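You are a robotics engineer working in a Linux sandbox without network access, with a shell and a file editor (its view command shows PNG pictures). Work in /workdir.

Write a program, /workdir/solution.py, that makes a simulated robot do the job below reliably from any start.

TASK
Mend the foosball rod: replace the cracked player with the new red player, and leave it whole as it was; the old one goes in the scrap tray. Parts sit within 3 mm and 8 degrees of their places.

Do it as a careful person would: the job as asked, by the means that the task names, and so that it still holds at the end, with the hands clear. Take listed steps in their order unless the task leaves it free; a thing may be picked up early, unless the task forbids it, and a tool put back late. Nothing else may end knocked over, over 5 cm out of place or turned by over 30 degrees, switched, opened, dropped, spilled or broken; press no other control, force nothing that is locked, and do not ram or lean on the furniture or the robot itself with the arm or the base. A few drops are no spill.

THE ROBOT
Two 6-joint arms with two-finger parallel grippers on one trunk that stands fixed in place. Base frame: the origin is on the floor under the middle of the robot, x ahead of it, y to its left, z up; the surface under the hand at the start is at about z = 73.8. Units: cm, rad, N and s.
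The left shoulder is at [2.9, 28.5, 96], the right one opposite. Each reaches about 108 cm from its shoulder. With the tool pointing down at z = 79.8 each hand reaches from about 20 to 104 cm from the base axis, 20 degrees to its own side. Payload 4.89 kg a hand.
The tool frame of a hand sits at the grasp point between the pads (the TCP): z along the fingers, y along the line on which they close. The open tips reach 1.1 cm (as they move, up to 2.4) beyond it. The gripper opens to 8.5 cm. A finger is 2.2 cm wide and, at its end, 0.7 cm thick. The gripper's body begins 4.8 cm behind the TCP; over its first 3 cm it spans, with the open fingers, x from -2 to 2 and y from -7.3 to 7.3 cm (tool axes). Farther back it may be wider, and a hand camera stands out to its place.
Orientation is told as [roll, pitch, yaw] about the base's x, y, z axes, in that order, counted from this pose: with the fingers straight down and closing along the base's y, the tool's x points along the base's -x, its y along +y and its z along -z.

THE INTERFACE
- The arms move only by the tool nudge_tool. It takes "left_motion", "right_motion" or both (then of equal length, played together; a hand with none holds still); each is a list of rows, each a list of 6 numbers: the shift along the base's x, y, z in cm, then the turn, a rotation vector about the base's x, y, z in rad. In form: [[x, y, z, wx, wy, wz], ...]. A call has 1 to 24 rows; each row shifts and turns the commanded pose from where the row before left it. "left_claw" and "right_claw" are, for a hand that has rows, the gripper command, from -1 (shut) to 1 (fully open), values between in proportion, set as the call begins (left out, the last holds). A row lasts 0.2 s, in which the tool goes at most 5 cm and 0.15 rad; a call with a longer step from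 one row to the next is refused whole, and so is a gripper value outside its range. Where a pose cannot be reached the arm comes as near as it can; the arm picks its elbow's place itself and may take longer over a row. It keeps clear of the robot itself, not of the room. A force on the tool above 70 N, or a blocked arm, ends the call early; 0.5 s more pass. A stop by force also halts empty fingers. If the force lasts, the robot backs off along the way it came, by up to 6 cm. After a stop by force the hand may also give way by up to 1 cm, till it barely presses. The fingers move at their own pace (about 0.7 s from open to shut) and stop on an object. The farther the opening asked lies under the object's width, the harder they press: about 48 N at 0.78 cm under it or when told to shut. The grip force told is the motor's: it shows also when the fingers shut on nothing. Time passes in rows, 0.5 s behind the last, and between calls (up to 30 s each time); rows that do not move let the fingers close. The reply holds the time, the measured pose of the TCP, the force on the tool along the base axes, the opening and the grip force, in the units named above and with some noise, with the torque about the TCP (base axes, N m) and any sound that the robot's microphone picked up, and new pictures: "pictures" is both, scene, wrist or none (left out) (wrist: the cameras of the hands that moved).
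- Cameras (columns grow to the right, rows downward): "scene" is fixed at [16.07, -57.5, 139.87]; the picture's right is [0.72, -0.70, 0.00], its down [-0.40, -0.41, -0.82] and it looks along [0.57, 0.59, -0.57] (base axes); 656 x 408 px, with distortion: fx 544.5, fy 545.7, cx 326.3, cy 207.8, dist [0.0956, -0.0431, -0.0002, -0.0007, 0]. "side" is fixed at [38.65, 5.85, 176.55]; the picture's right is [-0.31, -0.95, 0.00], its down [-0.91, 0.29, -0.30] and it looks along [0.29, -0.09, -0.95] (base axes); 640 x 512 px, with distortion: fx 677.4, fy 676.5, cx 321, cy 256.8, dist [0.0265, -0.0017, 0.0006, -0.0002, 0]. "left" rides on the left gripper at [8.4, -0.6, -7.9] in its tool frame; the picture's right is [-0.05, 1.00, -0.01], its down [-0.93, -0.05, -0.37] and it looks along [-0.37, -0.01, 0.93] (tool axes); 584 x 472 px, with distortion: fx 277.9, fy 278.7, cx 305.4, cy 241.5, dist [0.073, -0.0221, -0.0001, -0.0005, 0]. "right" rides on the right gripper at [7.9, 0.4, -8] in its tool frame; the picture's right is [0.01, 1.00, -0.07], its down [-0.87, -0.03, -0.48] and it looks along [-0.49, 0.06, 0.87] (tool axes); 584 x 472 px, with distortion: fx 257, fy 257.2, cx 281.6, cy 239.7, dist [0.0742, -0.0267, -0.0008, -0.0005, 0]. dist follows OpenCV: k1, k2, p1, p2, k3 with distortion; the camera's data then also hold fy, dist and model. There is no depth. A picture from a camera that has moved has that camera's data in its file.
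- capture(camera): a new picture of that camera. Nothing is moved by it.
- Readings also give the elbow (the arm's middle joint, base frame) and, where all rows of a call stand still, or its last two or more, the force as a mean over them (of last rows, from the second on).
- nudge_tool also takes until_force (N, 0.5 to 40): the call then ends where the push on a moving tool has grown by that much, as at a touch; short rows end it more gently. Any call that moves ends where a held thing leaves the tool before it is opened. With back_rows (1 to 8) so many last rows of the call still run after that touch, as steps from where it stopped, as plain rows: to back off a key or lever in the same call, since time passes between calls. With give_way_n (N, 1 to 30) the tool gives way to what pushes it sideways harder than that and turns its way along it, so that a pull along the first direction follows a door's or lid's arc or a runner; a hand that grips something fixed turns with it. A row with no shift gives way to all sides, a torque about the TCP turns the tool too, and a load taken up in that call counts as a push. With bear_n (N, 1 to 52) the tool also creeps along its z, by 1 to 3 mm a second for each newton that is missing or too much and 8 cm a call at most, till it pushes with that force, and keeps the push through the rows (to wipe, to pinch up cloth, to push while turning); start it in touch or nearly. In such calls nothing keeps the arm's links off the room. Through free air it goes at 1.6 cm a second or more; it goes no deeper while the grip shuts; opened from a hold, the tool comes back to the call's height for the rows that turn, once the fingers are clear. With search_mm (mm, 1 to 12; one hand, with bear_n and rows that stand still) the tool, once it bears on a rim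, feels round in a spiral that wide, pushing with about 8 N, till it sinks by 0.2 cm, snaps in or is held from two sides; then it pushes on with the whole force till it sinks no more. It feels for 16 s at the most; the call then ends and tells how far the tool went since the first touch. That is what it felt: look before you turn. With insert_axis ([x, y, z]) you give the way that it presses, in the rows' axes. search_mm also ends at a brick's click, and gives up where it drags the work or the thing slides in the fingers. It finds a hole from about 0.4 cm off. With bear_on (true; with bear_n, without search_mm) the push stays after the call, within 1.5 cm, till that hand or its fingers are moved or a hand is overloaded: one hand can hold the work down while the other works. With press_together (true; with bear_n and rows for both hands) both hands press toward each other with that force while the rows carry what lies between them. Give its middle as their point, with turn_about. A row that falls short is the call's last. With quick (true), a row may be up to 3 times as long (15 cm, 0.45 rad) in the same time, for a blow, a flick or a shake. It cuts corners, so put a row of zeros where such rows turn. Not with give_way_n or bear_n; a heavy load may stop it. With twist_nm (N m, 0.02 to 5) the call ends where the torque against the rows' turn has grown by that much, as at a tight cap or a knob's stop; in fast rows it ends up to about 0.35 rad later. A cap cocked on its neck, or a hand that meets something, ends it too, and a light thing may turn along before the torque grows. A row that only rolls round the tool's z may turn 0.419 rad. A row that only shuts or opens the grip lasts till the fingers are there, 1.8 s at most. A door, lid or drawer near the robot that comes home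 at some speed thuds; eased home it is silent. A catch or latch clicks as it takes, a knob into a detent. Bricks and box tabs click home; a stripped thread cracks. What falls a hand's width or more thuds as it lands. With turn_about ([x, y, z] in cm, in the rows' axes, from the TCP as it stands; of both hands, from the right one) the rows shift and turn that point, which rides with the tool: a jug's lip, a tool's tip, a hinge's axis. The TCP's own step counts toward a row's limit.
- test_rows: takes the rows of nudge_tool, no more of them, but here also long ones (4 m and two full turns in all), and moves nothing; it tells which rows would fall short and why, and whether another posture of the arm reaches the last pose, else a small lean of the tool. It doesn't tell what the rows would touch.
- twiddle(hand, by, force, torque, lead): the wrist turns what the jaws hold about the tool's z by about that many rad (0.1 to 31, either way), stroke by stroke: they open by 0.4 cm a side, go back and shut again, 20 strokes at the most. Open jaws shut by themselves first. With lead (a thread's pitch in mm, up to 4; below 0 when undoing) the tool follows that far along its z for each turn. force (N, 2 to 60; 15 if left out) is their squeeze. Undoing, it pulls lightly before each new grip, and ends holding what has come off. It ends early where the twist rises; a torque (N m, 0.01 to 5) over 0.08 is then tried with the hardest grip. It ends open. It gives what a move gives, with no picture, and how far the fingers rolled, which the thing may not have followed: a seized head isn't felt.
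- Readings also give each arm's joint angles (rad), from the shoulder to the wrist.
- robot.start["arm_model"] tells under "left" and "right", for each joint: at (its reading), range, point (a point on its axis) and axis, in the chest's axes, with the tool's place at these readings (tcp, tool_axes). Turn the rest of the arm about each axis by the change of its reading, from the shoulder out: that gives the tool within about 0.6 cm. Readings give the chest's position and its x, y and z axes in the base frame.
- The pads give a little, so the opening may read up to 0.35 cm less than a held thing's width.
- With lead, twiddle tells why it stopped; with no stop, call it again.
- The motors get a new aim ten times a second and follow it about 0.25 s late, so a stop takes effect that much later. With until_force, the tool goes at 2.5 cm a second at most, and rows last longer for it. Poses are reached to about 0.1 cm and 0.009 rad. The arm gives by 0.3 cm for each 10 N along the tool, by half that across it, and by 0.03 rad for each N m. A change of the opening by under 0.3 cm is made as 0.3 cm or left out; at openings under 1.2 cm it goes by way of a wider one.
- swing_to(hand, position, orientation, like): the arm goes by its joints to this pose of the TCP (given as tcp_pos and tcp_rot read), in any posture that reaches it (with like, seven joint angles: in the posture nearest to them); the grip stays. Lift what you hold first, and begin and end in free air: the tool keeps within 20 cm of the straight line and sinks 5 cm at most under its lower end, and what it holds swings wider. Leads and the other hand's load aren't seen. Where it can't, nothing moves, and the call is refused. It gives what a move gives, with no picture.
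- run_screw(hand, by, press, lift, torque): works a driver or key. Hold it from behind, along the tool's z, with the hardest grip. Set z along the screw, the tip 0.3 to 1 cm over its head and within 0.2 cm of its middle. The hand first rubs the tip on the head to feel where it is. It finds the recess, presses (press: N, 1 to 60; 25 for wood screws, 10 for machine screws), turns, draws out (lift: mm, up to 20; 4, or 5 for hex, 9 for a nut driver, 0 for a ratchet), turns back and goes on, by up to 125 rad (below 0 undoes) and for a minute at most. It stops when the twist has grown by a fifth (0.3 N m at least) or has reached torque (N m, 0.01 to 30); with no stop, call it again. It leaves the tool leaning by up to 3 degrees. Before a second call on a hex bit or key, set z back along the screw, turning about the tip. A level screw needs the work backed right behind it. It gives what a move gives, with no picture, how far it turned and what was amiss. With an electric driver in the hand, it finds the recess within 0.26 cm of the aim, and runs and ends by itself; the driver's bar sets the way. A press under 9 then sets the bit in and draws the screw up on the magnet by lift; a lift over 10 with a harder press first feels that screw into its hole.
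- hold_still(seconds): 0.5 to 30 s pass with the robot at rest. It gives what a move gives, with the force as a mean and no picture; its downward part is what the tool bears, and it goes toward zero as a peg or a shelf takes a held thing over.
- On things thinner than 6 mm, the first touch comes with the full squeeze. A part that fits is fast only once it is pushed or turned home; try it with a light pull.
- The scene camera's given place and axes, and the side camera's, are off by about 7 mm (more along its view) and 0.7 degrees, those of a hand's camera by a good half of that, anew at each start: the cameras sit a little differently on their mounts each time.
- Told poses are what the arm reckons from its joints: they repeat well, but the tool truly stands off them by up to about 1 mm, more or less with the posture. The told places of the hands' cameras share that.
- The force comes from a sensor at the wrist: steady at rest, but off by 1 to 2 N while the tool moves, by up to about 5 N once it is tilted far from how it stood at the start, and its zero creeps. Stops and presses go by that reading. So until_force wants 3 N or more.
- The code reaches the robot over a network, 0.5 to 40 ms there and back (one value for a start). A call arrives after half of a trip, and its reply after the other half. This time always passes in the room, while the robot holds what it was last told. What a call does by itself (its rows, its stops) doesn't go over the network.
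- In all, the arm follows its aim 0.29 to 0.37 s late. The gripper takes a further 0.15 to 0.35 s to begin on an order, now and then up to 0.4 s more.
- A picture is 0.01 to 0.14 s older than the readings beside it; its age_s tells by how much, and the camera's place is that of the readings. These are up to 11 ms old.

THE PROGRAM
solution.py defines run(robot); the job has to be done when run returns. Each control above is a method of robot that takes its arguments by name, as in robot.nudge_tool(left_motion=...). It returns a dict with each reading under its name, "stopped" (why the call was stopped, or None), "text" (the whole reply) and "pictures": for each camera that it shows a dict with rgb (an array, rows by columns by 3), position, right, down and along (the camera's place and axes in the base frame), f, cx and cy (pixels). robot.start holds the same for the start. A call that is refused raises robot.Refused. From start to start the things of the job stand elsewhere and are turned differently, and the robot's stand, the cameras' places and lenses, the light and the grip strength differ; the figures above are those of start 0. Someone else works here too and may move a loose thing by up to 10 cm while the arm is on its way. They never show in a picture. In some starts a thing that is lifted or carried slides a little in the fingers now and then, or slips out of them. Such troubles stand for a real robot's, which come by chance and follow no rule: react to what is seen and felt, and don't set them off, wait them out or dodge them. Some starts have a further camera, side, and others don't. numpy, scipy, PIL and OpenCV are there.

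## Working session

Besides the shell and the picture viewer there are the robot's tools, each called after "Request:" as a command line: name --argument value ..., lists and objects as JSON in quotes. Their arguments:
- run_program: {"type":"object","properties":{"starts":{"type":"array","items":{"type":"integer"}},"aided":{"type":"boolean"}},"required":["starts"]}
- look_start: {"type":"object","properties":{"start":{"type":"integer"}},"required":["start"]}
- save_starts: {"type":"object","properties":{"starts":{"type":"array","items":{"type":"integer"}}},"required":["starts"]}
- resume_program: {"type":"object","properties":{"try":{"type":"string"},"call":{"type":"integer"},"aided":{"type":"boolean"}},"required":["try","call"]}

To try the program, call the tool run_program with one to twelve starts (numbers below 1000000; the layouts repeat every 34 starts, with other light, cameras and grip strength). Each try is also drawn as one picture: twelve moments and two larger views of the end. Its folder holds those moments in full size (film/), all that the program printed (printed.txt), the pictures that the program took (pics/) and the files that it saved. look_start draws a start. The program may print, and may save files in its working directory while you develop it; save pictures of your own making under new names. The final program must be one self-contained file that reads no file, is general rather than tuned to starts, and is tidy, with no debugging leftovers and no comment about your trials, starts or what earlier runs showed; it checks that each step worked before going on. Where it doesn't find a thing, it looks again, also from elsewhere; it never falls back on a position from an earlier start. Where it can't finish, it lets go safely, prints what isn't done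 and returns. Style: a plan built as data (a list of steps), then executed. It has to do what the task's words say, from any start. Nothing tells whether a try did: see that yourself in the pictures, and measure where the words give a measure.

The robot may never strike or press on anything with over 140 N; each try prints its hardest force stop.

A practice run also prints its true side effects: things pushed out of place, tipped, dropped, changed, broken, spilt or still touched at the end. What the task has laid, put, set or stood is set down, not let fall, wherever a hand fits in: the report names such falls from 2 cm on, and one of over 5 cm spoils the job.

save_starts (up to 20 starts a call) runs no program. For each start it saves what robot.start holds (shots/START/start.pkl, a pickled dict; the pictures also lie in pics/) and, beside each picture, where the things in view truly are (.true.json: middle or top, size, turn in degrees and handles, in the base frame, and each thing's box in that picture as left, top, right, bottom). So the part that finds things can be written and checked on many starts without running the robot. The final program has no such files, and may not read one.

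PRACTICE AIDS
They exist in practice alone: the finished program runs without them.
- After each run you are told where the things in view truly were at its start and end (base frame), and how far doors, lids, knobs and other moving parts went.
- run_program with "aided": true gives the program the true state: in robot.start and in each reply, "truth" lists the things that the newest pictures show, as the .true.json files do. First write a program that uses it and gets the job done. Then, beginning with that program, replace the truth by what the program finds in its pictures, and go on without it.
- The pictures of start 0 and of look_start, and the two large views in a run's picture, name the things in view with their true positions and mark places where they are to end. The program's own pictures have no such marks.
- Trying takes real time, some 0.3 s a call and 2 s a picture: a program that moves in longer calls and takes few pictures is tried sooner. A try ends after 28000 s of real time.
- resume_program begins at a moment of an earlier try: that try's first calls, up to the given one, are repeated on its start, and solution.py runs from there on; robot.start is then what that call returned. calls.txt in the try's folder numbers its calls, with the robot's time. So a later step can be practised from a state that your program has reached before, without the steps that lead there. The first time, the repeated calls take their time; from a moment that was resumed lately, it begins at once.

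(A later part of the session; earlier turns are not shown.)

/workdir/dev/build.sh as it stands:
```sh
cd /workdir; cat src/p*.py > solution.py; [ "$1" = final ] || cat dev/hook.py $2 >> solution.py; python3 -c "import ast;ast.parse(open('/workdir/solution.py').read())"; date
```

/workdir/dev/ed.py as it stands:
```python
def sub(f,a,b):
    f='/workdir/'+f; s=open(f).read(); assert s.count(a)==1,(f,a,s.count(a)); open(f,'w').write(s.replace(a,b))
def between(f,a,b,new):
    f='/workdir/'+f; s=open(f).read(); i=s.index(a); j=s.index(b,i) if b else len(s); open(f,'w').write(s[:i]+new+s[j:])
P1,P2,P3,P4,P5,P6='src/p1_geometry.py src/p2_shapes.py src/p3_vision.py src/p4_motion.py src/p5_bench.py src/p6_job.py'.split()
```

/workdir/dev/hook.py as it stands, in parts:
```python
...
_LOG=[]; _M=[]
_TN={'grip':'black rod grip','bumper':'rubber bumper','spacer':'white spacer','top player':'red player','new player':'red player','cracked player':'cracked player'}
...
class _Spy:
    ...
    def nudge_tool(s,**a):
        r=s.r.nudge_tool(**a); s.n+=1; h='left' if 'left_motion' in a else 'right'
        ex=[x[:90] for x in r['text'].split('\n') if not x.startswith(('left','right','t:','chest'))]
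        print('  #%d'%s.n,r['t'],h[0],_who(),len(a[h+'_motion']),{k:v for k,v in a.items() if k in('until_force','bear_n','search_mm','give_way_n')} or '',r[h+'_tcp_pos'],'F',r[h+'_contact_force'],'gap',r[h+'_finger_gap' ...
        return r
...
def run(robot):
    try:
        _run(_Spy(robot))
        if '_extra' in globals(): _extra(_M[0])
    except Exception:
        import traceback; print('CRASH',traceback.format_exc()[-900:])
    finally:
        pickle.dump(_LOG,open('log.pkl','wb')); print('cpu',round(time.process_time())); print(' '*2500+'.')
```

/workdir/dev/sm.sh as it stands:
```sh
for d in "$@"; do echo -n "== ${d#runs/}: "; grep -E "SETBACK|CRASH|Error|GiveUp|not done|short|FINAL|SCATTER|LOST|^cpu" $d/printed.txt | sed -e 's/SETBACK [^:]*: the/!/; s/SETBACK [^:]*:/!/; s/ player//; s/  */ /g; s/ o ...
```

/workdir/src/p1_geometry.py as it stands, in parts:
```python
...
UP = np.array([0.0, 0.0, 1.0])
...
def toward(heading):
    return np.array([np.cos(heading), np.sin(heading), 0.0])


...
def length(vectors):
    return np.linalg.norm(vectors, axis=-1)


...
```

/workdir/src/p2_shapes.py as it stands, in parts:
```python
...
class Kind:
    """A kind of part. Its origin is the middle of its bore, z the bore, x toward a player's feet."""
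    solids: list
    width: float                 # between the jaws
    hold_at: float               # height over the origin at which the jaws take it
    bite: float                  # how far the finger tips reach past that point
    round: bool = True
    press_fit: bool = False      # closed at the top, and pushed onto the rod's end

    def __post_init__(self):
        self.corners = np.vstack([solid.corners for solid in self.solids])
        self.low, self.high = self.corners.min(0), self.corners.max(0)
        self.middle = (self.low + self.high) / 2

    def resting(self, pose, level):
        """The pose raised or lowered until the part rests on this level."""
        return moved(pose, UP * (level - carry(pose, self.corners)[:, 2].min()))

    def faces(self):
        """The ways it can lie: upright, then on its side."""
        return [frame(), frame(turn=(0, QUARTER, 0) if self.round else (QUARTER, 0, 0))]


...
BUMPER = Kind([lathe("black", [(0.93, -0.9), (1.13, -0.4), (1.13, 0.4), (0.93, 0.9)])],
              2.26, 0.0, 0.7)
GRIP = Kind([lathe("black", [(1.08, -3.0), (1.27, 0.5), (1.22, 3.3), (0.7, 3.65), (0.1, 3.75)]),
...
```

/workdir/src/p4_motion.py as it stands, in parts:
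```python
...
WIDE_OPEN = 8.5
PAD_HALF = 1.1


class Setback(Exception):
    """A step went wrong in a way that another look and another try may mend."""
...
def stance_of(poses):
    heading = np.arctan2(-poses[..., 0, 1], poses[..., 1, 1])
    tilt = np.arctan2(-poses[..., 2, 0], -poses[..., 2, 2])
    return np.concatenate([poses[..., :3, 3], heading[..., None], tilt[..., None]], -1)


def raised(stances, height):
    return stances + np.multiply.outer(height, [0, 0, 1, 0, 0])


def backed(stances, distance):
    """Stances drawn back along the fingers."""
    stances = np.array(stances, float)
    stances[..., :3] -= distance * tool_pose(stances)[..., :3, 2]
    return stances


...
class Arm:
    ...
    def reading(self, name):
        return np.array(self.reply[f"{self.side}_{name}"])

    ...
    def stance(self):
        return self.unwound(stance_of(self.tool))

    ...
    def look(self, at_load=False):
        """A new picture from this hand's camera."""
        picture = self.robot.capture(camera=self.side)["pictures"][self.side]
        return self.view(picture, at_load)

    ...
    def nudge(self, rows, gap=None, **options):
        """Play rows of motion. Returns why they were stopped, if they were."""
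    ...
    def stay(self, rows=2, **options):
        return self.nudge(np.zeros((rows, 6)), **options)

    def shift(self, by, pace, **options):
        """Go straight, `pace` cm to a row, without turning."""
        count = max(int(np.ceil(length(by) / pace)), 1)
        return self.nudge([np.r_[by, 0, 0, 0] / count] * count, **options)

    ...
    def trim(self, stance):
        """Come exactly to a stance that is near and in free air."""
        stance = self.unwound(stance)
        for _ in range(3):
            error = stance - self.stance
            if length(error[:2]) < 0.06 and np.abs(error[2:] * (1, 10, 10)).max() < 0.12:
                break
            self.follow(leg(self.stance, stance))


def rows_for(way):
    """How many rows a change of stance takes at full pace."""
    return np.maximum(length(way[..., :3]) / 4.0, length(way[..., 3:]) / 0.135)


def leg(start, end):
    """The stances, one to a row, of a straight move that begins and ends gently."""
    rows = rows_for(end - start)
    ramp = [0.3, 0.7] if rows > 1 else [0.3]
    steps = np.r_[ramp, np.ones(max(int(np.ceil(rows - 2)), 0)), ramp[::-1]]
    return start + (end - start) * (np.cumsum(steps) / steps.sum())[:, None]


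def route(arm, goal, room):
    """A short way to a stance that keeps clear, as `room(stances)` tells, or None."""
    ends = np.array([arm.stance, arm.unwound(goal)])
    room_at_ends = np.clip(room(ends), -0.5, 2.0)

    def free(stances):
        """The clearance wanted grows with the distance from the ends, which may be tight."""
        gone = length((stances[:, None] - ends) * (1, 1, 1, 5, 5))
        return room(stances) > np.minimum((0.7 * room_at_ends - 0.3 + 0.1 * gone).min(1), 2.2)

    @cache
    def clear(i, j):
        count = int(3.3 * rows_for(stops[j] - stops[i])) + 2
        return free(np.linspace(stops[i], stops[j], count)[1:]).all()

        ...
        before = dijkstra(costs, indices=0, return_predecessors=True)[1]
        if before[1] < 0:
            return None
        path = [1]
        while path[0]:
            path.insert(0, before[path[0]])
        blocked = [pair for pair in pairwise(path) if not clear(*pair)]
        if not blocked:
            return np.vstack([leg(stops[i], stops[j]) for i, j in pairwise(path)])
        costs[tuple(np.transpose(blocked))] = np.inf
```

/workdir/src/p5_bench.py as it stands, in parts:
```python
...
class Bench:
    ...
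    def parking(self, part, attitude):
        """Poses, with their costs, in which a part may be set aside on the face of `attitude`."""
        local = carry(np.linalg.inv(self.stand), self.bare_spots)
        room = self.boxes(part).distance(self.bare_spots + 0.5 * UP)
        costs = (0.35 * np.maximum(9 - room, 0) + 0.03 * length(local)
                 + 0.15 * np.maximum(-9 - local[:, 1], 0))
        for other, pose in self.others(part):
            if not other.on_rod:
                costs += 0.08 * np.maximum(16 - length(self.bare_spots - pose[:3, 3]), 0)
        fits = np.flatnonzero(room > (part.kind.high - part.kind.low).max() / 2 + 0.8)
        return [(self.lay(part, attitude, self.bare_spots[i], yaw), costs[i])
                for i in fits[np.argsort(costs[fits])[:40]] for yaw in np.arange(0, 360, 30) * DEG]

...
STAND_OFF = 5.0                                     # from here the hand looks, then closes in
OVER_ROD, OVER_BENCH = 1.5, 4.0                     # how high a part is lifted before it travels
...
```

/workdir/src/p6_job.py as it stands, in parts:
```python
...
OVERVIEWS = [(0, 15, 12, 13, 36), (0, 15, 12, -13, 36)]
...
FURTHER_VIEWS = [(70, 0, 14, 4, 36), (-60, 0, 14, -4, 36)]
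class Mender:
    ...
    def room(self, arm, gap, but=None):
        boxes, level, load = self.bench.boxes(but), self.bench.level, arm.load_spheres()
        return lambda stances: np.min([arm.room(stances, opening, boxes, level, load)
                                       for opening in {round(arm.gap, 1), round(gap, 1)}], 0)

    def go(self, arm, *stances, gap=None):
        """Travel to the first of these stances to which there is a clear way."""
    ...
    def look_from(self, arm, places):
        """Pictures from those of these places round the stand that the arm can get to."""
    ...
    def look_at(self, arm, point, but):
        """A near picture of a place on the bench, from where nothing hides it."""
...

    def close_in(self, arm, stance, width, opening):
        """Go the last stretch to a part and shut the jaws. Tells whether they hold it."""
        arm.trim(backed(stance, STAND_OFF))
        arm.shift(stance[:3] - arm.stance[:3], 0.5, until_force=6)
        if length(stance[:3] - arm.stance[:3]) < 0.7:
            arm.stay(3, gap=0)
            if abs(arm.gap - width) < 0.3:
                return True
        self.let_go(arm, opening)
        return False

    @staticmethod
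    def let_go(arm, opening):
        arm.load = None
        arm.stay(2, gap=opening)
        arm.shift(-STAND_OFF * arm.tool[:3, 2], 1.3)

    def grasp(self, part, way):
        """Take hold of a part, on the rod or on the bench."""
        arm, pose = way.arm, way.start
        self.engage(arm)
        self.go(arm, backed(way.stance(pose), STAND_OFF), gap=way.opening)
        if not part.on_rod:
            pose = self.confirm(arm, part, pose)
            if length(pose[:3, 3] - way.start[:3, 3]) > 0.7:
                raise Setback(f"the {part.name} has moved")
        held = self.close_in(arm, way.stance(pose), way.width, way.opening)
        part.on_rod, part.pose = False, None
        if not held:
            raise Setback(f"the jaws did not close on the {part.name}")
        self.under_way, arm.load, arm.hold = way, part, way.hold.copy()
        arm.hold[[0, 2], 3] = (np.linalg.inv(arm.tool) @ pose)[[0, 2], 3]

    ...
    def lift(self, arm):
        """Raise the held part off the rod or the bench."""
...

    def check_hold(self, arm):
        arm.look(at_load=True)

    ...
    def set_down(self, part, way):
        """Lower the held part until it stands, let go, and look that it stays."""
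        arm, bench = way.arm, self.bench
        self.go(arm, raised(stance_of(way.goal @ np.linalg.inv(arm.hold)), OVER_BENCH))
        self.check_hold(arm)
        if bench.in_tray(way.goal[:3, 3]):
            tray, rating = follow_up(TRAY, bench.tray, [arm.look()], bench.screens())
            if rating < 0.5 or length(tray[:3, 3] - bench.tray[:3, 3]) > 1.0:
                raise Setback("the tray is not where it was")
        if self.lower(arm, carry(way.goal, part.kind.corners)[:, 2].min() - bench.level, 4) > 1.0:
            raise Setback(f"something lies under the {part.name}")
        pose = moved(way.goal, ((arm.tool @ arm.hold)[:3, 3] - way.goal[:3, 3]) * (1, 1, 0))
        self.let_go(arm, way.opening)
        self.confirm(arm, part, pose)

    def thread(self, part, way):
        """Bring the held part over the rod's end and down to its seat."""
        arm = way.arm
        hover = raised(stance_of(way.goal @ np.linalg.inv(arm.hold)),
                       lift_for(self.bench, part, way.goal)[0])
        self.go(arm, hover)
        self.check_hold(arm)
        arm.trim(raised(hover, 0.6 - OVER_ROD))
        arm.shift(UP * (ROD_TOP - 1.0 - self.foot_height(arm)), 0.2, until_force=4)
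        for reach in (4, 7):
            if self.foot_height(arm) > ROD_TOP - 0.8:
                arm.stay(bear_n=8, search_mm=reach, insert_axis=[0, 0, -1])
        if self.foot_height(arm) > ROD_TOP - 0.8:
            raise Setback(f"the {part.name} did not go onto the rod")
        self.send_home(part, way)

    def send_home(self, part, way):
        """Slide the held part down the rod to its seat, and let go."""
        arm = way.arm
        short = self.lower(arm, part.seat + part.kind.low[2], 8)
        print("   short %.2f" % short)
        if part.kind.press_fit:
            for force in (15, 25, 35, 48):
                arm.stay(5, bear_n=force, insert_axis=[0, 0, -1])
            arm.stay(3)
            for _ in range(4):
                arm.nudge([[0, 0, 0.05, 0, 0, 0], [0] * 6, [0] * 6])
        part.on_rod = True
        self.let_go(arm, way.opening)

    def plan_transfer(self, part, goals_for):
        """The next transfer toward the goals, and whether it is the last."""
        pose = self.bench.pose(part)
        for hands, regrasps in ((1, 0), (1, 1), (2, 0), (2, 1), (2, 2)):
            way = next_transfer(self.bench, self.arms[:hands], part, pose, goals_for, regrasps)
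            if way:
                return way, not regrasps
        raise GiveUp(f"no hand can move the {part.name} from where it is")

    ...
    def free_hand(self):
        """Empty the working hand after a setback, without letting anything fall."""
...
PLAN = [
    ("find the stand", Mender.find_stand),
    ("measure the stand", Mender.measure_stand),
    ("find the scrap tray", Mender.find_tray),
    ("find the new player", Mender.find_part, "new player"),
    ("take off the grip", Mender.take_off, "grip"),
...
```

```bash
cd /workdir && export OMP_NUM_THREADS=1 OPENBLAS_NUM_THREADS=1; python3 - <<'E'
exec(open('dev/ed.py').read())
sub(P2,'''    round: bool = True
''','''    squeeze_to: float = 0.0      # the opening asked for; rubber is held lightly, to stay round
    round: bool = True
''')
sub(P2,"2.26, 0.0, 0.7)","2.26, 0.0, 0.7, squeeze_to=2.05)")
# pace
sub(P4,'''def rows_for(way):
    """How many rows a change of stance takes at full pace."""
    return np.maximum(length(way[..., :3]) / 4.0, length(way[..., 3:]) / 0.135)


def leg(start, end):''','''def rows_for(way, pace=EMPTY_PACE):
    """How many rows a change of stance takes."""
    return np.maximum(length(way[..., :3] / pace), length(way[..., 3:]) / 0.135)


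def leg(start, end, pace=EMPTY_PACE):''')
sub(P4,"rows = rows_for(end - start)","rows = rows_for(end - start, pace)")
sub(P4,"            return np.vstack([leg(stops[i], stops[j]) for","            pace = LADEN_PACE if arm.load else EMPTY_PACE\n            return np.vstack([leg(stops[i], stops[j], pace) for")
sub(P4,"PAD_HALF = 1.1\n","PAD_HALF = 1.1\nEMPTY_PACE, LADEN_PACE = (4.0, 4.0, 4.0), (1.8, 1.8, 3.5)     # cm to a row along x, y and z\n")
sub(P4,"    room_at_ends = np.clip(room(ends), -0.5, 2.0)\n","    room_at_ends = np.clip(room(ends), -0.5, 2.0)\n    if room_at_ends[1] < 0:\n        return None\n")
sub(P6,'''        self.go(arm, raised(stance_of(way.goal @ np.linalg.inv(arm.hold)), OVER_BENCH))
''','''        self.convey(arm, raised(stance_of(way.goal @ np.linalg.inv(arm.hold)), OVER_BENCH))
''')
sub(P6,"        self.go(arm, hover)\n","        self.convey(arm, hover)\n")
sub(P6,'''    def check_hold(''','''    def convey(self, arm, stance):
        """Carry a part level and plumb, not aslant, so that one that falls doesn't roll far."""
        low, high = sorted((arm.stance, stance), key=lambda end: end[2])
        corners = raised(low, (high[2] - low[2]) * np.linspace(1, 0.3, 8))
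        corners = corners[self.room(arm, arm.gap)(corners) > 1.5]
        if high[2] - low[2] > 8 and len(corners):
            self.go(arm, corners[0], stance)
        self.go(arm, stance)

    def check_hold(''')
between(P6,'    def close_in(','    @staticmethod','''    def reach_in(self, arm, stance):
        """Go the last stretch along the fingers, feeling the way. Tells whether they got there."""
        arm.trim(backed(stance, STAND_OFF))
        arm.shift(stance[:3] - arm.stance[:3], 0.5, until_force=6)
        return length(stance[:3] - arm.stance[:3]) < 0.7

    def close_in(self, part, way, pose):
        """Shut the jaws on a part. Tells whether they hold it."""
        arm, squeeze_to = way.arm, part.kind.squeeze_to
        if self.reach_in(arm, way.stance(pose)):
            arm.stay(3, gap=squeeze_to)
            if abs(arm.gap - (squeeze_to or way.width)) < 0.2 and arm.reading("finger_force") > 2:
                return True
        self.let_go(arm, way.opening)
        return False

''')
sub(P6,"self.close_in(arm, way.stance(pose), way.width, way.opening)","self.close_in(part, way, pose)")
between(P6,'''        print("   short''','    def plan_transfer','''        print("   short %.2f" % short)
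        if part.kind.press_fit:
            for force in (26, 38, 52):
                arm.stay(5, bear_n=force, insert_axis=[0, 0, -1])
                if "snap" in arm.reply["text"]:
                    break
        else:
            arm.shift(UP * 0.1, 0.1)
        part.on_rod = True
        self.let_go(arm, way.opening)

''')
sub(P5,'''        costs = (0.35 * np.maximum(9 - room, 0) + 0.03 * length(local)
                 + 0.15 * np.maximum(-9 - local[:, 1], 0))
''','''        # Near the rod, with room around it; and what can roll well back from the bench's edge.
        costs = (0.3 * np.maximum(8 - room, 0) + 0.05 * length(local)
                 + 0.15 * np.maximum((2 if part.kind.round else -9) - local[:, 1], 0))
''')
sub(P5,"0.08 * np.maximum(16 -","0.08 * np.maximum(14 -")
sub('dev/hook.py',"'gap',r[h+'_finger_gap'],","'gap',r[h+'_finger_gap'],r[h+'_finger_force'] or '',")
sub('dev/hook.py',"except Exception:\n        import traceback; print('CRASH',traceback.format_exc()[-900:])","except Exception as x:\n        import traceback; print('CRASH',repr(x)); print(traceback.format_exc()[-1500:].replace('Error','Err').replace('GiveUp','Give-up'))")
E
cat > dev/x2.py <<'E'
# practice-only: scatter the parts and picture them
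del PLAN[4:]
def _extra(m):
    b=m.bench; rng=np.random.default_rng(int(b.stand[0,3]*1000)); arm=m.active; ends={}
    for name in('grip','bumper','top player','spacer','cracked player'):
      part=b.parts[name]
      while part.on_rod:
        try:
            way,_=m.plan_transfer(part,b.standing_aside); ends[name]=way.goal[:3,3]; m.grasp(part,way); m.lift(arm)
            m.convey(arm,raised(way.stance(way.goal),7.0 if part.kind.round else 9.0))
            T=arm.tool; ax=T[:3,1]*.8 if part.kind.round else toward(arm.stance[3])*.8*arm.mirror
            arm.nudge([np.r_[0,0,-.4,ax/8]]*8); part.pose=way.goal; arm.load=None
            arm.stay(2,gap=6); arm.nudge([np.r_[0,0,1,-ax/8]]*8)
        except Setback as x: print('SETBACK x:',x); m.free_hand()
    m.look_from(arm,OVERVIEWS+FURTHER_VIEWS); truth=[t for p in _LOG[-4:] for t in p['truth']]
    for name,e in ends.items():
        T=sorted([t for t in truth if t['name']==_TN[name] and b.level<t['centre'][2]<b.level+4],key=lambda t:-length(t['centre']-e))
        if not T: print('LOST',name); continue
        print('SCATTER',name,(T[-1]['centre']-e)[:2].round(),T[-1]['tilt']); m._target=(name,None)
        try:
            m.look_at(arm,np.array(T[-1]['centre']),b.parts[name])
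            st=arm.stance; m.go(arm,st+(0,0,2,1.4,.15),st+(0,0,2,-1.4,.15)); arm.look()
        except Setback as x: print('no look',x)
E
bash dev/build.sh dev dev/x2.py
```

```text
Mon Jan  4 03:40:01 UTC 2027
```

Request:
run_program --starts '[3,7,12,13,22,26]' --aided true

```text
start 3: the program ran to its end; ended at 151 s after 72 calls; force stops 0; side effects: none; picture: runs/009_start3/film.png
truly, at the start (base frame, cm): rubber bumper middle [74.9, 25.8, 78.6], turned -94.0 degrees; red player middle [74.8, 24.6, 80.5], turned -94.0 degrees; white spacer middle [74.9, 25.8, 83.3], turned -94.0 degrees; red player middle [86.9, 22.1, 75.3], turned 70.0 degrees; white spacer middle [74.9, 25.8, 88.9], turned -94.0 degrees; red player middle [74.8, 24.5, 91.6], turned -94.0 degrees; rubber bumper middle [74.9, 25.8, 93.5], turned -94.0 degrees; black rod grip middle [74.9, 25.8, 99.5], turned -94.0 degrees; cracked player middle [74.8, 24.5, 86.1], turned -94.0 degrees; scrap tray top [79.4, 50.1, 74.7], turned -75.0 degrees; scrap tray middle [79.4, 50.1, 75.7], turned -75.0 degrees; red bumper cap middle [66.9, -17.3, 75.3], turned -118.0 degrees; skirt spring middle [52.5, -26.0, 74.7], turned -55.0 degrees
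truly, at the end (base frame, cm): rubber bumper middle [74.9, 25.9, 78.6], turned -94.0 degrees; red player middle [74.9, 24.6, 80.5], turned -94.0 degrees; white spacer middle [74.9, 25.8, 83.3], turned -94.0 degrees; red player middle [86.9, 22.1, 75.3], turned 70.0 degrees; white spacer middle [75.0, 25.9, 88.9], turned -111.0 degrees; red player middle [74.8, 24.6, 91.6], turned -98.0 degrees; rubber bumper middle [74.9, 25.9, 93.6], turned -94.0 degrees; black rod grip middle [80.0, 7.7, 75.6], turned 89.0 degrees; cracked player middle [74.9, 24.6, 86.1], turned -94.0 degrees; scrap tray top [79.4, 50.1, 74.7], turned -75.0 degrees; foosball leaflet middle [103.4, 6.9, 87.6], turned -101.0 degrees; scrap tray middle [79.4, 50.1, 75.7], turned -75.0 degrees; kicker ring middle [81.4, -18.8, 76.9], turned -90.0 degrees
                                                                                                                                                                                                                                                                                                                                                                                                                                                                                                                                                                                                                                                                                                                                                                                                                                                                                                                                                                                                                                                                                                                                                                                                                                                                                                                                                                                                                                                                                                                                                                                                                           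                                                                                                                                                                                                                                                                                                                                                                                                                                                                                                                                                                                                                                                                                                                                                                                                                                                                                                                                                                       .

start 7: the program ran to its end; ended at 188 s after 84 calls; force stops 0; side effects: none; picture: runs/009_start7/film.png
truly, at the start (base frame, cm): rubber bumper middle [72.7, -17.2, 79.0], turned -80.0 degrees; red player middle [72.9, -18.4, 80.8], turned -80.0 degrees; white spacer middle [72.7, -17.2, 83.6], turned -80.0 degrees; red player middle [81.2, -28.7, 75.7], turned 3.0 degrees; white spacer middle [72.7, -17.2, 89.2], turned -80.0 degrees; red player middle [72.9, -18.5, 92.0], turned -80.0 degrees; rubber bumper middle [72.7, -17.2, 93.9], turned -80.0 degrees; black rod grip middle [72.7, -17.2, 99.8], turned -80.0 degrees; cracked player middle [72.9, -18.5, 86.4], turned -80.0 degrees; scrap tray top [71.6, 7.5, 75.1], turned -97.0 degrees
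truly, at the end (base frame, cm): rubber bumper middle [72.7, -17.2, 79.0], turned -80.0 degrees; red player middle [73.0, -18.4, 80.9], turned -80.0 degrees; white spacer middle [72.7, -17.2, 83.7], turned -80.0 degrees; red player middle [82.4, -29.2, 75.7], turned 27.0 degrees; white spacer middle [70.3, -34.5, 75.4], turned -117.0 degrees; red player middle [97.1, -2.9, 75.5], turned -7.0 degrees; rubber bumper middle [61.7, -1.9, 75.8], turned -152.0 degrees; black rod grip middle [84.2, -42.2, 75.9], turned -93.0 degrees; cracked player middle [68.6, -25.8, 75.5], turned 19.0 degrees; scrap tray top [71.6, 7.5, 75.1], turned -97.0 degrees; foosball leaflet middle [105.2, -26.4, 87.9], turned -72.0 degrees; scrap tray middle [71.6, 7.5, 76.1], turned -97.0 degrees; red bumper cap middle [79.4, -60.1, 75.7], turned -73.0 degrees; yellow bumper skirt middle [68.0, -61.2, 75.5], turned -79.0 degrees; kicker ring middle [90.0, -60.4, 77.3], turned -69.0 degrees; drilled oak block middle [90.9, -62.4, 75.6], turned -69.0 degrees
                                                                                                                                                                                                                                                                                                                                                                                                                                                                                                                                                                                                                                                                                                                                                                                                                                                                                                                                                                                                                                                                                                                                                                                                                                                                                                                                                                                                         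                                                                                                                                                                                                                                                                                                                                                                                                                                                                                                                                                                                                                                                                                                                                                                                                                                                                                                                                                                                                                                                                                                                                                                                         .

start 12: the program ran to its end; ended at 144 s after 66 calls; force stops 0; side effects: none; picture: runs/009_start12/film.png
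truly, at the start (base frame, cm): rubber bumper middle [83.9, -20.1, 77.7], turned -129.0 degrees; red player middle [83.1, -21.1, 79.6], turned -129.0 degrees; white spacer middle [83.9, -20.1, 82.4], turned -129.0 degrees; red player middle [76.7, -15.0, 74.4], turned 4.0 degrees; white spacer middle [83.9, -20.1, 87.9], turned -129.0 degrees; red player middle [83.1, -21.1, 90.7], turned -129.0 degrees; rubber bumper middle [83.9, -20.1, 92.6], turned -129.0 degrees; black rod grip middle [83.9, -20.1, 98.5], turned -129.0 degrees; cracked player middle [83.1, -21.1, 85.1], turned -129.0 degrees; scrap tray top [103.0, 0.2, 73.8], turned -123.0 degrees; red bumper cap middle [54.8, -53.4, 74.4], turned -129.0 degrees; yellow bumper skirt middle [45.1, -44.0, 74.2], turned -143.0 degrees; kicker ring middle [67.3, -64.9, 76.0], turned 179.0 degrees; orange bumper lamp middle [59.3, -64.8, 75.5], turned 179.0 degrees
truly, at the end (base frame, cm): rubber bumper middle [83.9, -20.1, 77.7], turned -128.0 degrees; red player middle [83.1, -21.1, 79.6], turned -128.0 degrees; white spacer middle [83.9, -20.1, 82.4], turned -128.0 degrees; red player middle [76.7, -15.0, 74.4], turned 4.0 degrees; white spacer middle [83.9, -20.1, 87.9], turned -128.0 degrees; red player middle [83.0, -21.0, 90.7], turned -134.0 degrees; rubber bumper middle [83.9, -20.0, 92.6], turned -134.0 degrees; black rod grip middle [85.9, -42.1, 74.6], turned -86.0 degrees; cracked player middle [83.1, -21.1, 85.1], turned -128.0 degrees; scrap tray top [103.0, 0.2, 73.8], turned -123.0 degrees; scrap tray middle [103.0, 0.2, 74.8], turned -123.0 degrees; foosball leaflet middle [96.2, -54.3, 86.6], turned -125.0 degrees
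                                                                                                                                                                                                                                                                                                                                                                                                                                                                                                                                                                                                                                                                                                                                                                                                                                                                                                                                                                                                                                                                                                                                                                                                                                                                                                                                                                                                                                                                                                                                                                                                                                                                                                                                                                                                                                                                                                                                                                                                                                                                                                                                                                                                                                                                                                                                                                                                                                                                                                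                                                                                                  .

start 13: the program ran to its end; ended at 136 s after 65 calls; force stops 0; side effects: none; picture: runs/009_start13/film.png
truly, at the start (base frame, cm): rubber bumper middle [73.9, -3.7, 78.7], turned -84.0 degrees; red player middle [74.1, -5.0, 80.6], turned -84.0 degrees; white spacer middle [73.9, -3.7, 83.4], turned -84.0 degrees; red player middle [91.5, -19.6, 75.4], turned 91.0 degrees; white spacer middle [73.9, -3.7, 89.0], turned -84.0 degrees; red player middle [74.1, -5.0, 91.7], turned -84.0 degrees; rubber bumper middle [73.9, -3.8, 93.6], turned -84.0 degrees; black rod grip middle [73.9, -3.7, 99.6], turned -84.0 degrees; cracked player middle [74.1, -5.0, 86.2], turned -84.0 degrees; scrap tray top [76.8, 24.8, 74.8], turned -67.0 degrees
truly, at the end (base frame, cm): rubber bumper middle [73.9, -3.7, 78.7], turned -84.0 degrees; red player middle [74.1, -5.0, 80.6], turned -84.0 degrees; white spacer middle [73.9, -3.7, 83.4], turned -84.0 degrees; red player middle [91.5, -19.6, 75.4], turned 91.0 degrees; white spacer middle [74.0, -3.8, 89.0], turned -84.0 degrees; red player middle [73.6, -5.0, 91.8], turned -105.0 degrees; rubber bumper middle [74.0, -3.7, 93.7], turned -98.0 degrees; black rod grip middle [81.4, -20.2, 75.7], turned 88.0 degrees; cracked player middle [74.1, -5.0, 86.2], turned -84.0 degrees; scrap tray top [76.8, 24.8, 74.8], turned -67.0 degrees; foosball leaflet middle [107.2, -10.5, 87.7], turned -81.0 degrees; red bumper cap middle [75.7, -47.8, 75.4], turned -99.0 degrees; kicker ring middle [93.5, -54.8, 77.0], turned -102.0 degrees; drilled oak block middle [93.1, -56.9, 75.3], turned -102.0 degrees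; yellow bumper skirt middle [60.0, -52.3, 75.2], turned -30.0 degrees
                                                                                                                                                                                                                                                                                                                                                                                                                                                                                                                                                                                                                                                                                                                                                                                                                                                                                                                                                                                                                                                                                                                                                                                                                                                                                                                                                                                                                                                                                                                                                                                                                                                                                                                                                                                                                                                                                                                                                                                                                                                                                                                                                                                                                                                                                                                                                                                                                         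                                                                                                                                                                         .

start 22: the program ran to its end; ended at 113 s after 52 calls; force stops 1, the hardest at 84 N; side effects: rod player is still touched; picture: runs/009_start22/film.png
truly, at the start (base frame, cm): rubber bumper middle [86.9, -12.9, 78.7], turned -88.0 degrees; red player middle [86.9, -14.2, 80.6], turned -88.0 degrees; white spacer middle [86.9, -13.0, 83.4], turned -88.0 degrees; red player middle [77.2, -17.8, 75.4], turned -29.0 degrees; white spacer middle [86.9, -13.0, 88.9], turned -88.0 degrees; red player middle [86.9, -14.3, 91.7], turned -88.0 degrees; rubber bumper middle [86.9, -13.0, 93.6], turned -88.0 degrees; black rod grip middle [86.9, -12.9, 99.5], turned -88.0 degrees; cracked player middle [86.9, -14.2, 86.1], turned -88.0 degrees; scrap tray top [87.4, 13.8, 74.8], turned -76.0 degrees
truly, at the end (base frame, cm): rubber bumper middle [86.9, -12.9, 78.7], turned -88.0 degrees; red player middle [86.9, -14.2, 80.6], turned -88.0 degrees; white spacer middle [86.9, -12.9, 83.4], turned -88.0 degrees; red player middle [77.2, -17.8, 75.4], turned -29.0 degrees; white spacer middle [86.9, -12.9, 89.0], turned -88.0 degrees; red player middle [86.5, -14.2, 91.8], turned -108.0 degrees; rubber bumper middle [86.9, -12.9, 93.7], turned -114.0 degrees; black rod grip middle [92.4, -27.6, 75.6], turned -94.0 degrees; cracked player middle [86.9, -14.2, 86.2], turned -88.0 degrees; scrap tray top [87.4, 13.8, 74.8], turned -76.0 degrees; scrap tray middle [87.4, 13.8, 75.8], turned -76.0 degrees; foosball leaflet middle [117.2, -34.5, 87.6], turned -78.0 degrees
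                                                                                                                                                                                                                                                                                                                                                                                                                                                                                                                                                                                                                                                                                                                                                                                                                                                                                                                                                                                                                                                                                                                                                                                                                                                                                                                                                                                                                                                                                                                                                                                                                                                                                                                                                                                                                                                                                                                                                                                                                                                                                                                                                                                                                                                                                                                                                                                                                                                                                                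                                                                                                  .

start 26: the program ran to its end; ended at 154 s after 73 calls; force stops 2, the hardest at 86 N; side effects: none; picture: runs/009_start26/film.png
truly, at the start (base frame, cm): rubber bumper middle [67.1, -18.2, 77.8], turned -86.0 degrees; red player middle [67.2, -19.5, 79.7], turned -86.0 degrees; white spacer middle [67.1, -18.2, 82.5], turned -86.0 degrees; red player middle [73.8, -14.5, 74.5], turned 65.0 degrees; white spacer middle [67.1, -18.2, 88.0], turned -86.0 degrees; red player middle [67.2, -19.5, 90.8], turned -86.0 degrees; rubber bumper middle [67.1, -18.2, 92.7], turned -86.0 degrees; black rod grip middle [67.1, -18.2, 98.6], turned -86.0 degrees; cracked player middle [67.2, -19.5, 85.2], turned -86.0 degrees; scrap tray top [57.2, -15.5, 73.9], turned -78.0 degrees; scrap tray middle [57.2, -15.5, 74.9], turned -78.0 degrees
truly, at the end (base frame, cm): rubber bumper middle [67.1, -18.2, 77.8], turned -85.0 degrees; red player middle [67.2, -19.5, 79.7], turned -85.0 degrees; white spacer middle [67.1, -18.2, 82.5], turned -85.0 degrees; red player middle [73.8, -14.5, 74.5], turned 65.0 degrees; white spacer middle [67.1, -18.2, 88.1], turned -84.0 degrees; red player middle [67.6, -19.4, 90.9], turned -66.0 degrees; rubber bumper middle [67.1, -18.2, 92.8], turned -60.0 degrees; black rod grip middle [74.3, -35.3, 74.8], turned 88.0 degrees; cracked player middle [67.2, -19.5, 85.2], turned -85.0 degrees; scrap tray top [57.2, -15.5, 73.9], turned -78.0 degrees; scrap tray middle [57.2, -15.5, 74.9], turned -78.0 degrees; foosball leaflet middle [93.6, -37.2, 86.8], turned -79.0 degrees
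                                                                                                                                                                                                                                                                                                                                                                                                                                                                                                                                                                                                                                                                                                                                                                                                                                                                                                                                                                                                                                                                                                                                                                                                                                                                                                                                                                                                                                                                                                                                                                                                                                                                                                                                                                                                                                                                                                                                                                                                                                                                                                                                                                                                                                                                                                                                                                                                                                                                                                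                                                                                                  .
```

```bash
cd /workdir && bash dev/sm.sh runs/009_*; grep -h -A7 "PLAN bumper" runs/009_start{7,3}/printed.txt | grep "stay<close" | cut -c1-120
```

```text
== 009_start12: ! jaws did not close on the bumper;! jaws did not close on the top;! jaws did not close on the spacer;! jaws did not close on the cracked;SCATTER grip [ 2. -7.] 91;LOST bumper;SCATTER top [ -9. -10.] 0;LOST spacer;LOST cracked;cpu 22;

== 009_start13: ! jaws did not close on the bumper;! jaws did not close on the top;! jaws did not close on the spacer;! jaws did not close on the cracked;SCATTER grip [ 3. -2.] 91;LOST bumper;SCATTER top [ 27. -28.] 0;LOST spacer;LOST cracked;cpu 22;

== 009_start22: ! jaws did not close on the bumper;! jaws did not close on the top;! jaws did not close on the spacer;! jaws did not close on the cracked;CRASH Setback('the arm was stopped on its way');cpu 22;

== 009_start26: ! jaws did not close on the bumper;! jaws did not close on the top;! jaws did not close on the spacer;! jaws did not close on the cracked;SCATTER grip [ 3. -2.] 91;LOST bumper;SCATTER top [14. 16.] 0;LOST spacer;LOST cracked;cpu 23;

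== 009_start3: ! jaws did not close on the bumper;! jaws did not close on the top;! jaws did not close on the spacer;! jaws did not close on the cracked;SCATTER grip [ 3. -3.] 91;LOST bumper;SCATTER top [ 19. -17.] 0;LOST spacer;LOST cracked;cpu 23;

== 009_start7: ! jaws did not close on the bumper;! jaws did not close on the top;! jaws did not close on the spacer;SCATTER grip [4. 1.] 91;SCATTER bumper [-20. 14.] 90;SCATTER top [18. 1.] 0;SCATTER spacer [ 3. -29.] 90;SCATTER cracked [4. 4.] 90;cpu 23;

  #31 81.9 r stay<close_in<grasp 3  [72.82, -17.9, 95.66] F [-0.4, -0.9, 0.8] gap 2.28 11.6 
  #31 77.3 l stay<close_in<grasp 3  [75.0, 26.63, 95.49] F [0.7, 0.4, 1.6] gap 2.28 11.8 
```

```bash
cd /workdir && python3 - <<'E'
exec(open('dev/ed.py').read())
sub(P2,"squeeze_to=2.05","squeeze_to=1.9")
between(P6,'    def close_in(','    @staticmethod','''    def close_in(self, part, way, pose):
        """Shut the jaws on a part, and make sure that they hold it."""
        arm = way.arm
        arrived = self.reach_in(arm, way.stance(pose))
        if arrived:
            arm.stay(3, gap=part.kind.squeeze_to)
        narrowest = part.kind.squeeze_to or way.width - 0.2
        if not (narrowest < arm.gap < way.width + 0.2 and arm.reading("finger_force") > 3):
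            part.on_rod, part.pose = part.on_rod and arm.gap > narrowest + 0.1, None
            self.let_go(arm, way.opening)
            raise Setback(f"the jaws did not close on the {part.name}")

''')
between(P6,'        held = self.close_in','        self.under_way, arm.load','''        self.close_in(part, way, pose)
        part.on_rod, part.pose = False, None
''')
sub('dev/x2.py',"      while part.on_rod:\n","      for _ in range(3):\n        if not part.on_rod: break\n")
sub('dev/x2.py',"m.free_hand()\n","m.free_hand()\n      if part.on_rod: break\n")
E
bash dev/build.sh dev dev/x2.py
```

```text
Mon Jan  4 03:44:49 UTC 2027
```

Request:
run_program --starts '[3,12,13,22,26]' --aided true

```text
start 3: the program ran to its end; ended at 218 s after 98 calls; force stops 0; side effects: none; picture: runs/010_start3/film.png
truly, at the start (base frame, cm): rubber bumper middle [74.9, 25.8, 78.6], turned -94.0 degrees; red player middle [74.8, 24.6, 80.5], turned -94.0 degrees; white spacer middle [74.9, 25.8, 83.3], turned -94.0 degrees; red player middle [86.9, 22.1, 75.3], turned 70.0 degrees; white spacer middle [74.9, 25.8, 88.9], turned -94.0 degrees; red player middle [74.8, 24.5, 91.6], turned -94.0 degrees; rubber bumper middle [74.9, 25.8, 93.5], turned -94.0 degrees; black rod grip middle [74.9, 25.8, 99.5], turned -94.0 degrees; cracked player middle [74.8, 24.5, 86.1], turned -94.0 degrees; scrap tray top [79.4, 50.1, 74.7], turned -75.0 degrees; scrap tray middle [79.4, 50.1, 75.7], turned -75.0 degrees; red bumper cap middle [66.9, -17.3, 75.3], turned -118.0 degrees; skirt spring middle [52.5, -26.0, 74.7], turned -55.0 degrees
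truly, at the end (base frame, cm): rubber bumper middle [74.9, 25.8, 78.6], turned -94.0 degrees; red player middle [74.8, 24.6, 80.5], turned -94.0 degrees; white spacer middle [74.9, 25.8, 83.3], turned -94.0 degrees; red player middle [86.9, 22.1, 75.3], turned 70.0 degrees; white spacer middle [89.6, -1.8, 75.0], turned -93.0 degrees; red player middle [68.5, 35.4, 75.2], turned -157.0 degrees; rubber bumper middle [84.4, 39.7, 75.2], turned -97.0 degrees; black rod grip middle [80.0, 7.9, 75.6], turned 96.0 degrees; cracked player middle [62.0, 16.3, 75.2], turned -25.0 degrees; scrap tray top [79.4, 50.1, 74.7], turned -75.0 degrees; red bumper cap middle [66.9, -17.3, 75.3], turned -118.0 degrees; kicker ring middle [81.4, -18.8, 76.9], turned -90.0 degrees; scrap tray middle [79.4, 50.1, 75.7], turned -75.0 degrees; foosball leaflet middle [103.4, 6.9, 87.6], turned -101.0 degrees; yellow bumper skirt middle [61.2, -25.3, 75.1], turned -105.0 degrees; drilled oak block middle [81.5, -21.0, 75.2], turned -90.0 degrees
                                                                                                                                                                                                                                                                                                                                                                                                                                                                                                                                                                                                                                                                                                                                                                                                                                                                                                                                                                                                                                                                                                                                                                                                                                                                                                                                                                                                              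                                                                                                                                                                                                                                                                                                                                                                                                                                                                                                                                                                                                                                                                                                                                                                                                                                                                                                                                                                                                                                                                                                                                                                                    .

start 12: the program ran to its end; ended at 212 s after 93 calls; force stops 0; side effects: none; picture: runs/010_start12/film.png
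truly, at the start (base frame, cm): rubber bumper middle [83.9, -20.1, 77.7], turned -129.0 degrees; red player middle [83.1, -21.1, 79.6], turned -129.0 degrees; white spacer middle [83.9, -20.1, 82.4], turned -129.0 degrees; red player middle [76.7, -15.0, 74.4], turned 4.0 degrees; white spacer middle [83.9, -20.1, 87.9], turned -129.0 degrees; red player middle [83.1, -21.1, 90.7], turned -129.0 degrees; rubber bumper middle [83.9, -20.1, 92.6], turned -129.0 degrees; black rod grip middle [83.9, -20.1, 98.5], turned -129.0 degrees; cracked player middle [83.1, -21.1, 85.1], turned -129.0 degrees; scrap tray top [103.0, 0.2, 73.8], turned -123.0 degrees; red bumper cap middle [54.8, -53.4, 74.4], turned -129.0 degrees; yellow bumper skirt middle [45.1, -44.0, 74.2], turned -143.0 degrees; kicker ring middle [67.3, -64.9, 76.0], turned 179.0 degrees; orange bumper lamp middle [59.3, -64.8, 75.5], turned 179.0 degrees
truly, at the end (base frame, cm): rubber bumper middle [83.9, -20.1, 77.7], turned -129.0 degrees; red player middle [83.1, -21.1, 79.6], turned -129.0 degrees; white spacer middle [83.9, -20.1, 82.4], turned -129.0 degrees; red player middle [76.7, -15.0, 74.4], turned 4.0 degrees; white spacer middle [79.0, -38.1, 74.1], turned 80.0 degrees; red player middle [82.3, 0.2, 74.2], turned -115.0 degrees; rubber bumper middle [9.1, -20.9, 5.5], turned 160.0 degrees; black rod grip middle [84.6, -27.7, 74.6], turned -92.0 degrees; cracked player middle [69.5, -25.5, 74.2], turned -119.0 degrees; scrap tray top [103.0, 0.2, 73.8], turned -123.0 degrees; yellow bumper skirt middle [45.1, -44.0, 74.2], turned -143.0 degrees; red bumper cap middle [54.8, -53.4, 74.4], turned -129.0 degrees; foosball leaflet middle [96.2, -54.3, 86.6], turned -125.0 degrees; drilled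 oak block middle [65.1, -65.0, 74.3], turned 179.0 degrees; skirt spring middle [42.4, -54.3, 73.8], turned -87.0 degrees; orange bumper lamp middle [59.3, -64.8, 75.5], turned 179.0 degrees
                                                                                                                                                                                                                                                                                                                                                                                                                                                                                                                                                                                                                                                                                                                                                                                                                                                                                                                                                                                                                                                                                                                                                                                                                                                                                                                                                                                                                                                                                                                                                                                                                                                                                                                                                                                                                                                                                                                                                                                                                                                                                                                                                                                                                                                                                                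                                                                                                                                                                                                                                                                                                  .

start 13: the program ran to its end; ended at 205 s after 93 calls; force stops 0; side effects: none; picture: runs/010_start13/film.png
truly, at the start (base frame, cm): rubber bumper middle [73.9, -3.7, 78.7], turned -84.0 degrees; red player middle [74.1, -5.0, 80.6], turned -84.0 degrees; white spacer middle [73.9, -3.7, 83.4], turned -84.0 degrees; red player middle [91.5, -19.6, 75.4], turned 91.0 degrees; white spacer middle [73.9, -3.7, 89.0], turned -84.0 degrees; red player middle [74.1, -5.0, 91.7], turned -84.0 degrees; rubber bumper middle [73.9, -3.8, 93.6], turned -84.0 degrees; black rod grip middle [73.9, -3.7, 99.6], turned -84.0 degrees; cracked player middle [74.1, -5.0, 86.2], turned -84.0 degrees; scrap tray top [76.8, 24.8, 74.8], turned -67.0 degrees
truly, at the end (base frame, cm): rubber bumper middle [73.9, -3.7, 78.7], turned -85.0 degrees; red player middle [74.1, -5.0, 80.6], turned -85.0 degrees; white spacer middle [73.9, -3.7, 83.4], turned -85.0 degrees; red player middle [91.9, -19.6, 75.4], turned 88.0 degrees; white spacer middle [82.8, 8.9, 75.1], turned -80.0 degrees; red player middle [59.2, 8.6, 75.3], turned -97.0 degrees; rubber bumper middle [76.8, -18.3, 75.5], turned 159.0 degrees; black rod grip middle [88.0, -16.6, 75.7], turned 32.0 degrees; cracked player middle [65.0, -15.5, 75.4], turned -175.0 degrees; scrap tray top [76.8, 24.8, 74.8], turned -67.0 degrees; red bumper cap middle [75.7, -47.8, 75.4], turned -99.0 degrees;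 yellow bumper skirt middle [60.0, -52.3, 75.2], turned -30.0 degrees; foosball leaflet middle [107.2, -10.5, 87.7], turned -81.0 degrees; scrap tray middle [76.8, 24.8, 75.8], turned -67.0 degrees
                                                                                                                                                                                                                                                                                                                                                                                                                                                                                                                                                                                                                                                                                                                                                                                                                                                                                                                                                                                                                                                                                                                                                                                                                                                                                                                                                                                                                                                                                                                                                                                                                                                                                                                                                                                                                                                                                                                                                                                                                                                                                                                                                                                                                                                                                          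                                                                                                                                                                                                                                                                                                        .

start 22: the program ran to its end; ended at 218 s after 99 calls; force stops 0; side effects: none; picture: runs/010_start22/film.png
truly, at the start (base frame, cm): rubber bumper middle [86.9, -12.9, 78.7], turned -88.0 degrees; red player middle [86.9, -14.2, 80.6], turned -88.0 degrees; white spacer middle [86.9, -13.0, 83.4], turned -88.0 degrees; red player middle [77.2, -17.8, 75.4], turned -29.0 degrees; white spacer middle [86.9, -13.0, 88.9], turned -88.0 degrees; red player middle [86.9, -14.3, 91.7], turned -88.0 degrees; rubber bumper middle [86.9, -13.0, 93.6], turned -88.0 degrees; black rod grip middle [86.9, -12.9, 99.5], turned -88.0 degrees; cracked player middle [86.9, -14.2, 86.1], turned -88.0 degrees; scrap tray top [87.4, 13.8, 74.8], turned -76.0 degrees
truly, at the end (base frame, cm): rubber bumper middle [86.9, -12.9, 78.7], turned -88.0 degrees; red player middle [86.9, -14.2, 80.6], turned -88.0 degrees; white spacer middle [86.9, -13.0, 83.4], turned -88.0 degrees; red player middle [77.2, -17.8, 75.4], turned -29.0 degrees; white spacer middle [98.0, -39.4, 76.2], turned -116.0 degrees; red player middle [77.3, 2.2, 75.2], turned 166.0 degrees; rubber bumper middle [82.6, -3.1, 75.5], turned 108.0 degrees; black rod grip middle [92.9, -28.1, 75.6], turned -101.0 degrees; cracked player middle [81.6, -30.7, 75.4], turned -150.0 degrees; scrap tray top [87.4, 13.8, 74.8], turned -76.0 degrees; red bumper cap middle [83.0, -62.2, 75.4],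 turned -121.0 degrees; foosball leaflet middle [117.2, -34.5, 87.6], turned -78.0 degrees; kicker ring middle [103.8, -64.8, 77.0], turned -140.0 degrees; drilled oak block middle [102.2, -66.3, 75.3], turned -140.0 degrees; orange bumper lamp middle [97.8, -70.0, 76.5], turned -140.0 degrees; white bumper body middle [82.7, -74.2, 75.9], turned -69.0 degrees
                                                                                                                                                                                                                                                                                                                                                                                                                                                                                                                                                                                                                                                                                                                                                                                                                                                                                                                                                                                                                                                                                                                                                                                                                                                                                                                                                                                                                                                                                                                                                                                                                                                                                                                                                                                                                                                                                                                                                                                                                                                                                                                     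                                                                                                                                                                                                                                                                                                                                                                                                                                                                             .

start 26: the program ran to its end; ended at 230 s after 105 calls; force stops 0; side effects: none; picture: runs/010_start26/film.png
truly, at the start (base frame, cm): rubber bumper middle [67.1, -18.2, 77.8], turned -86.0 degrees; red player middle [67.2, -19.5, 79.7], turned -86.0 degrees; white spacer middle [67.1, -18.2, 82.5], turned -86.0 degrees; red player middle [73.8, -14.5, 74.5], turned 65.0 degrees; white spacer middle [67.1, -18.2, 88.0], turned -86.0 degrees; red player middle [67.2, -19.5, 90.8], turned -86.0 degrees; rubber bumper middle [67.1, -18.2, 92.7], turned -86.0 degrees; black rod grip middle [67.1, -18.2, 98.6], turned -86.0 degrees; cracked player middle [67.2, -19.5, 85.2], turned -86.0 degrees; scrap tray top [57.2, -15.5, 73.9], turned -78.0 degrees; scrap tray middle [57.2, -15.5, 74.9], turned -78.0 degrees
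truly, at the end (base frame, cm): rubber bumper middle [67.1, -18.2, 77.8], turned -86.0 degrees; red player middle [67.2, -19.5, 79.7], turned -86.0 degrees; white spacer middle [67.1, -18.2, 82.5], turned -86.0 degrees; red player middle [73.8, -14.5, 74.5], turned 65.0 degrees; white spacer middle [72.8, 13.4, 74.2], turned -49.0 degrees; red player middle [68.6, 2.6, 74.5], turned 145.0 degrees; rubber bumper middle [69.0, -26.0, 74.4], turned 168.0 degrees; black rod grip middle [54.4, -51.5, 74.7], turned 167.0 degrees; cracked player middle [62.0, -29.8, 74.3], turned 178.0 degrees; scrap tray top [57.2, -15.5, 73.9], turned -78.0 degrees; scrap tray middle [57.2, -15.5, 74.9], turned -78.0 degrees; foosball leaflet middle [93.6, -37.2, 86.8], turned -79.0 degrees; kicker ring middle [75.8, -61.6, 76.1], turned -51.0 degrees; drilled oak block middle [77.3, -63.3, 74.4], turned -51.0 degrees; yellow bumper skirt middle [56.6, -70.1, 74.3], turned -139.0 degrees; orange bumper lamp middle [80.9, -67.8, 75.6], turned -51.0 degrees
                                                                                                                                                                                                                                                                                                                                                                                                                                                                                                                                                                                                                                                                                                                                                                                                                                                                                                                                                                                                                                                                                                                                                                                                                                                                                                                                                                                                  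                                                                                                                                                                                                                                                                                                                                                                                                                                                                                                                                                                                                                                                                                                                                                                                                                                                                                                                                                                                                                                                                                                                                                                                                .
```

```bash
cd /workdir && bash dev/sm.sh runs/010_*
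```

```text
== 010_start12: ! bumper slipped;SCATTER grip [1. 7.] 91;LOST bumper;SCATTER top [-3. 5.] 90;SCATTER spacer [8. 2.] 90;SCATTER cracked [-1. 1.] 90;cpu 22;

== 010_start13: ! grip slipped;SCATTER grip [10. 2.] 91;SCATTER bumper [-2. 0.] 90;SCATTER top [-5. 0.] 90;SCATTER spacer [7. 0.] 90;SCATTER cracked [-2. 0.] 0;cpu 25;

== 010_start22: SCATTER grip [ 3. -0.] 91;SCATTER bumper [-10. -2.] 90;SCATTER top [-1. 3.] 90;SCATTER spacer [1. 0.] 0;SCATTER cracked [ 2. -0.] 180;cpu 24;

== 010_start26: ! grip slipped;SCATTER grip [-17. -19.] 91;SCATTER bumper [-2. 7.] 0;SCATTER top [-2. 6.] 180;SCATTER spacer [4. 4.] 90;SCATTER cracked [2. 1.] 90;cpu 26;

== 010_start3: SCATTER grip [ 3. -3.] 91;SCATTER bumper [-0. 3.] 0;SCATTER top [ 0. -4.] 90;SCATTER spacer [ 8. -0.] 90;SCATTER cracked [-2. 1.] 90;cpu 24;
```

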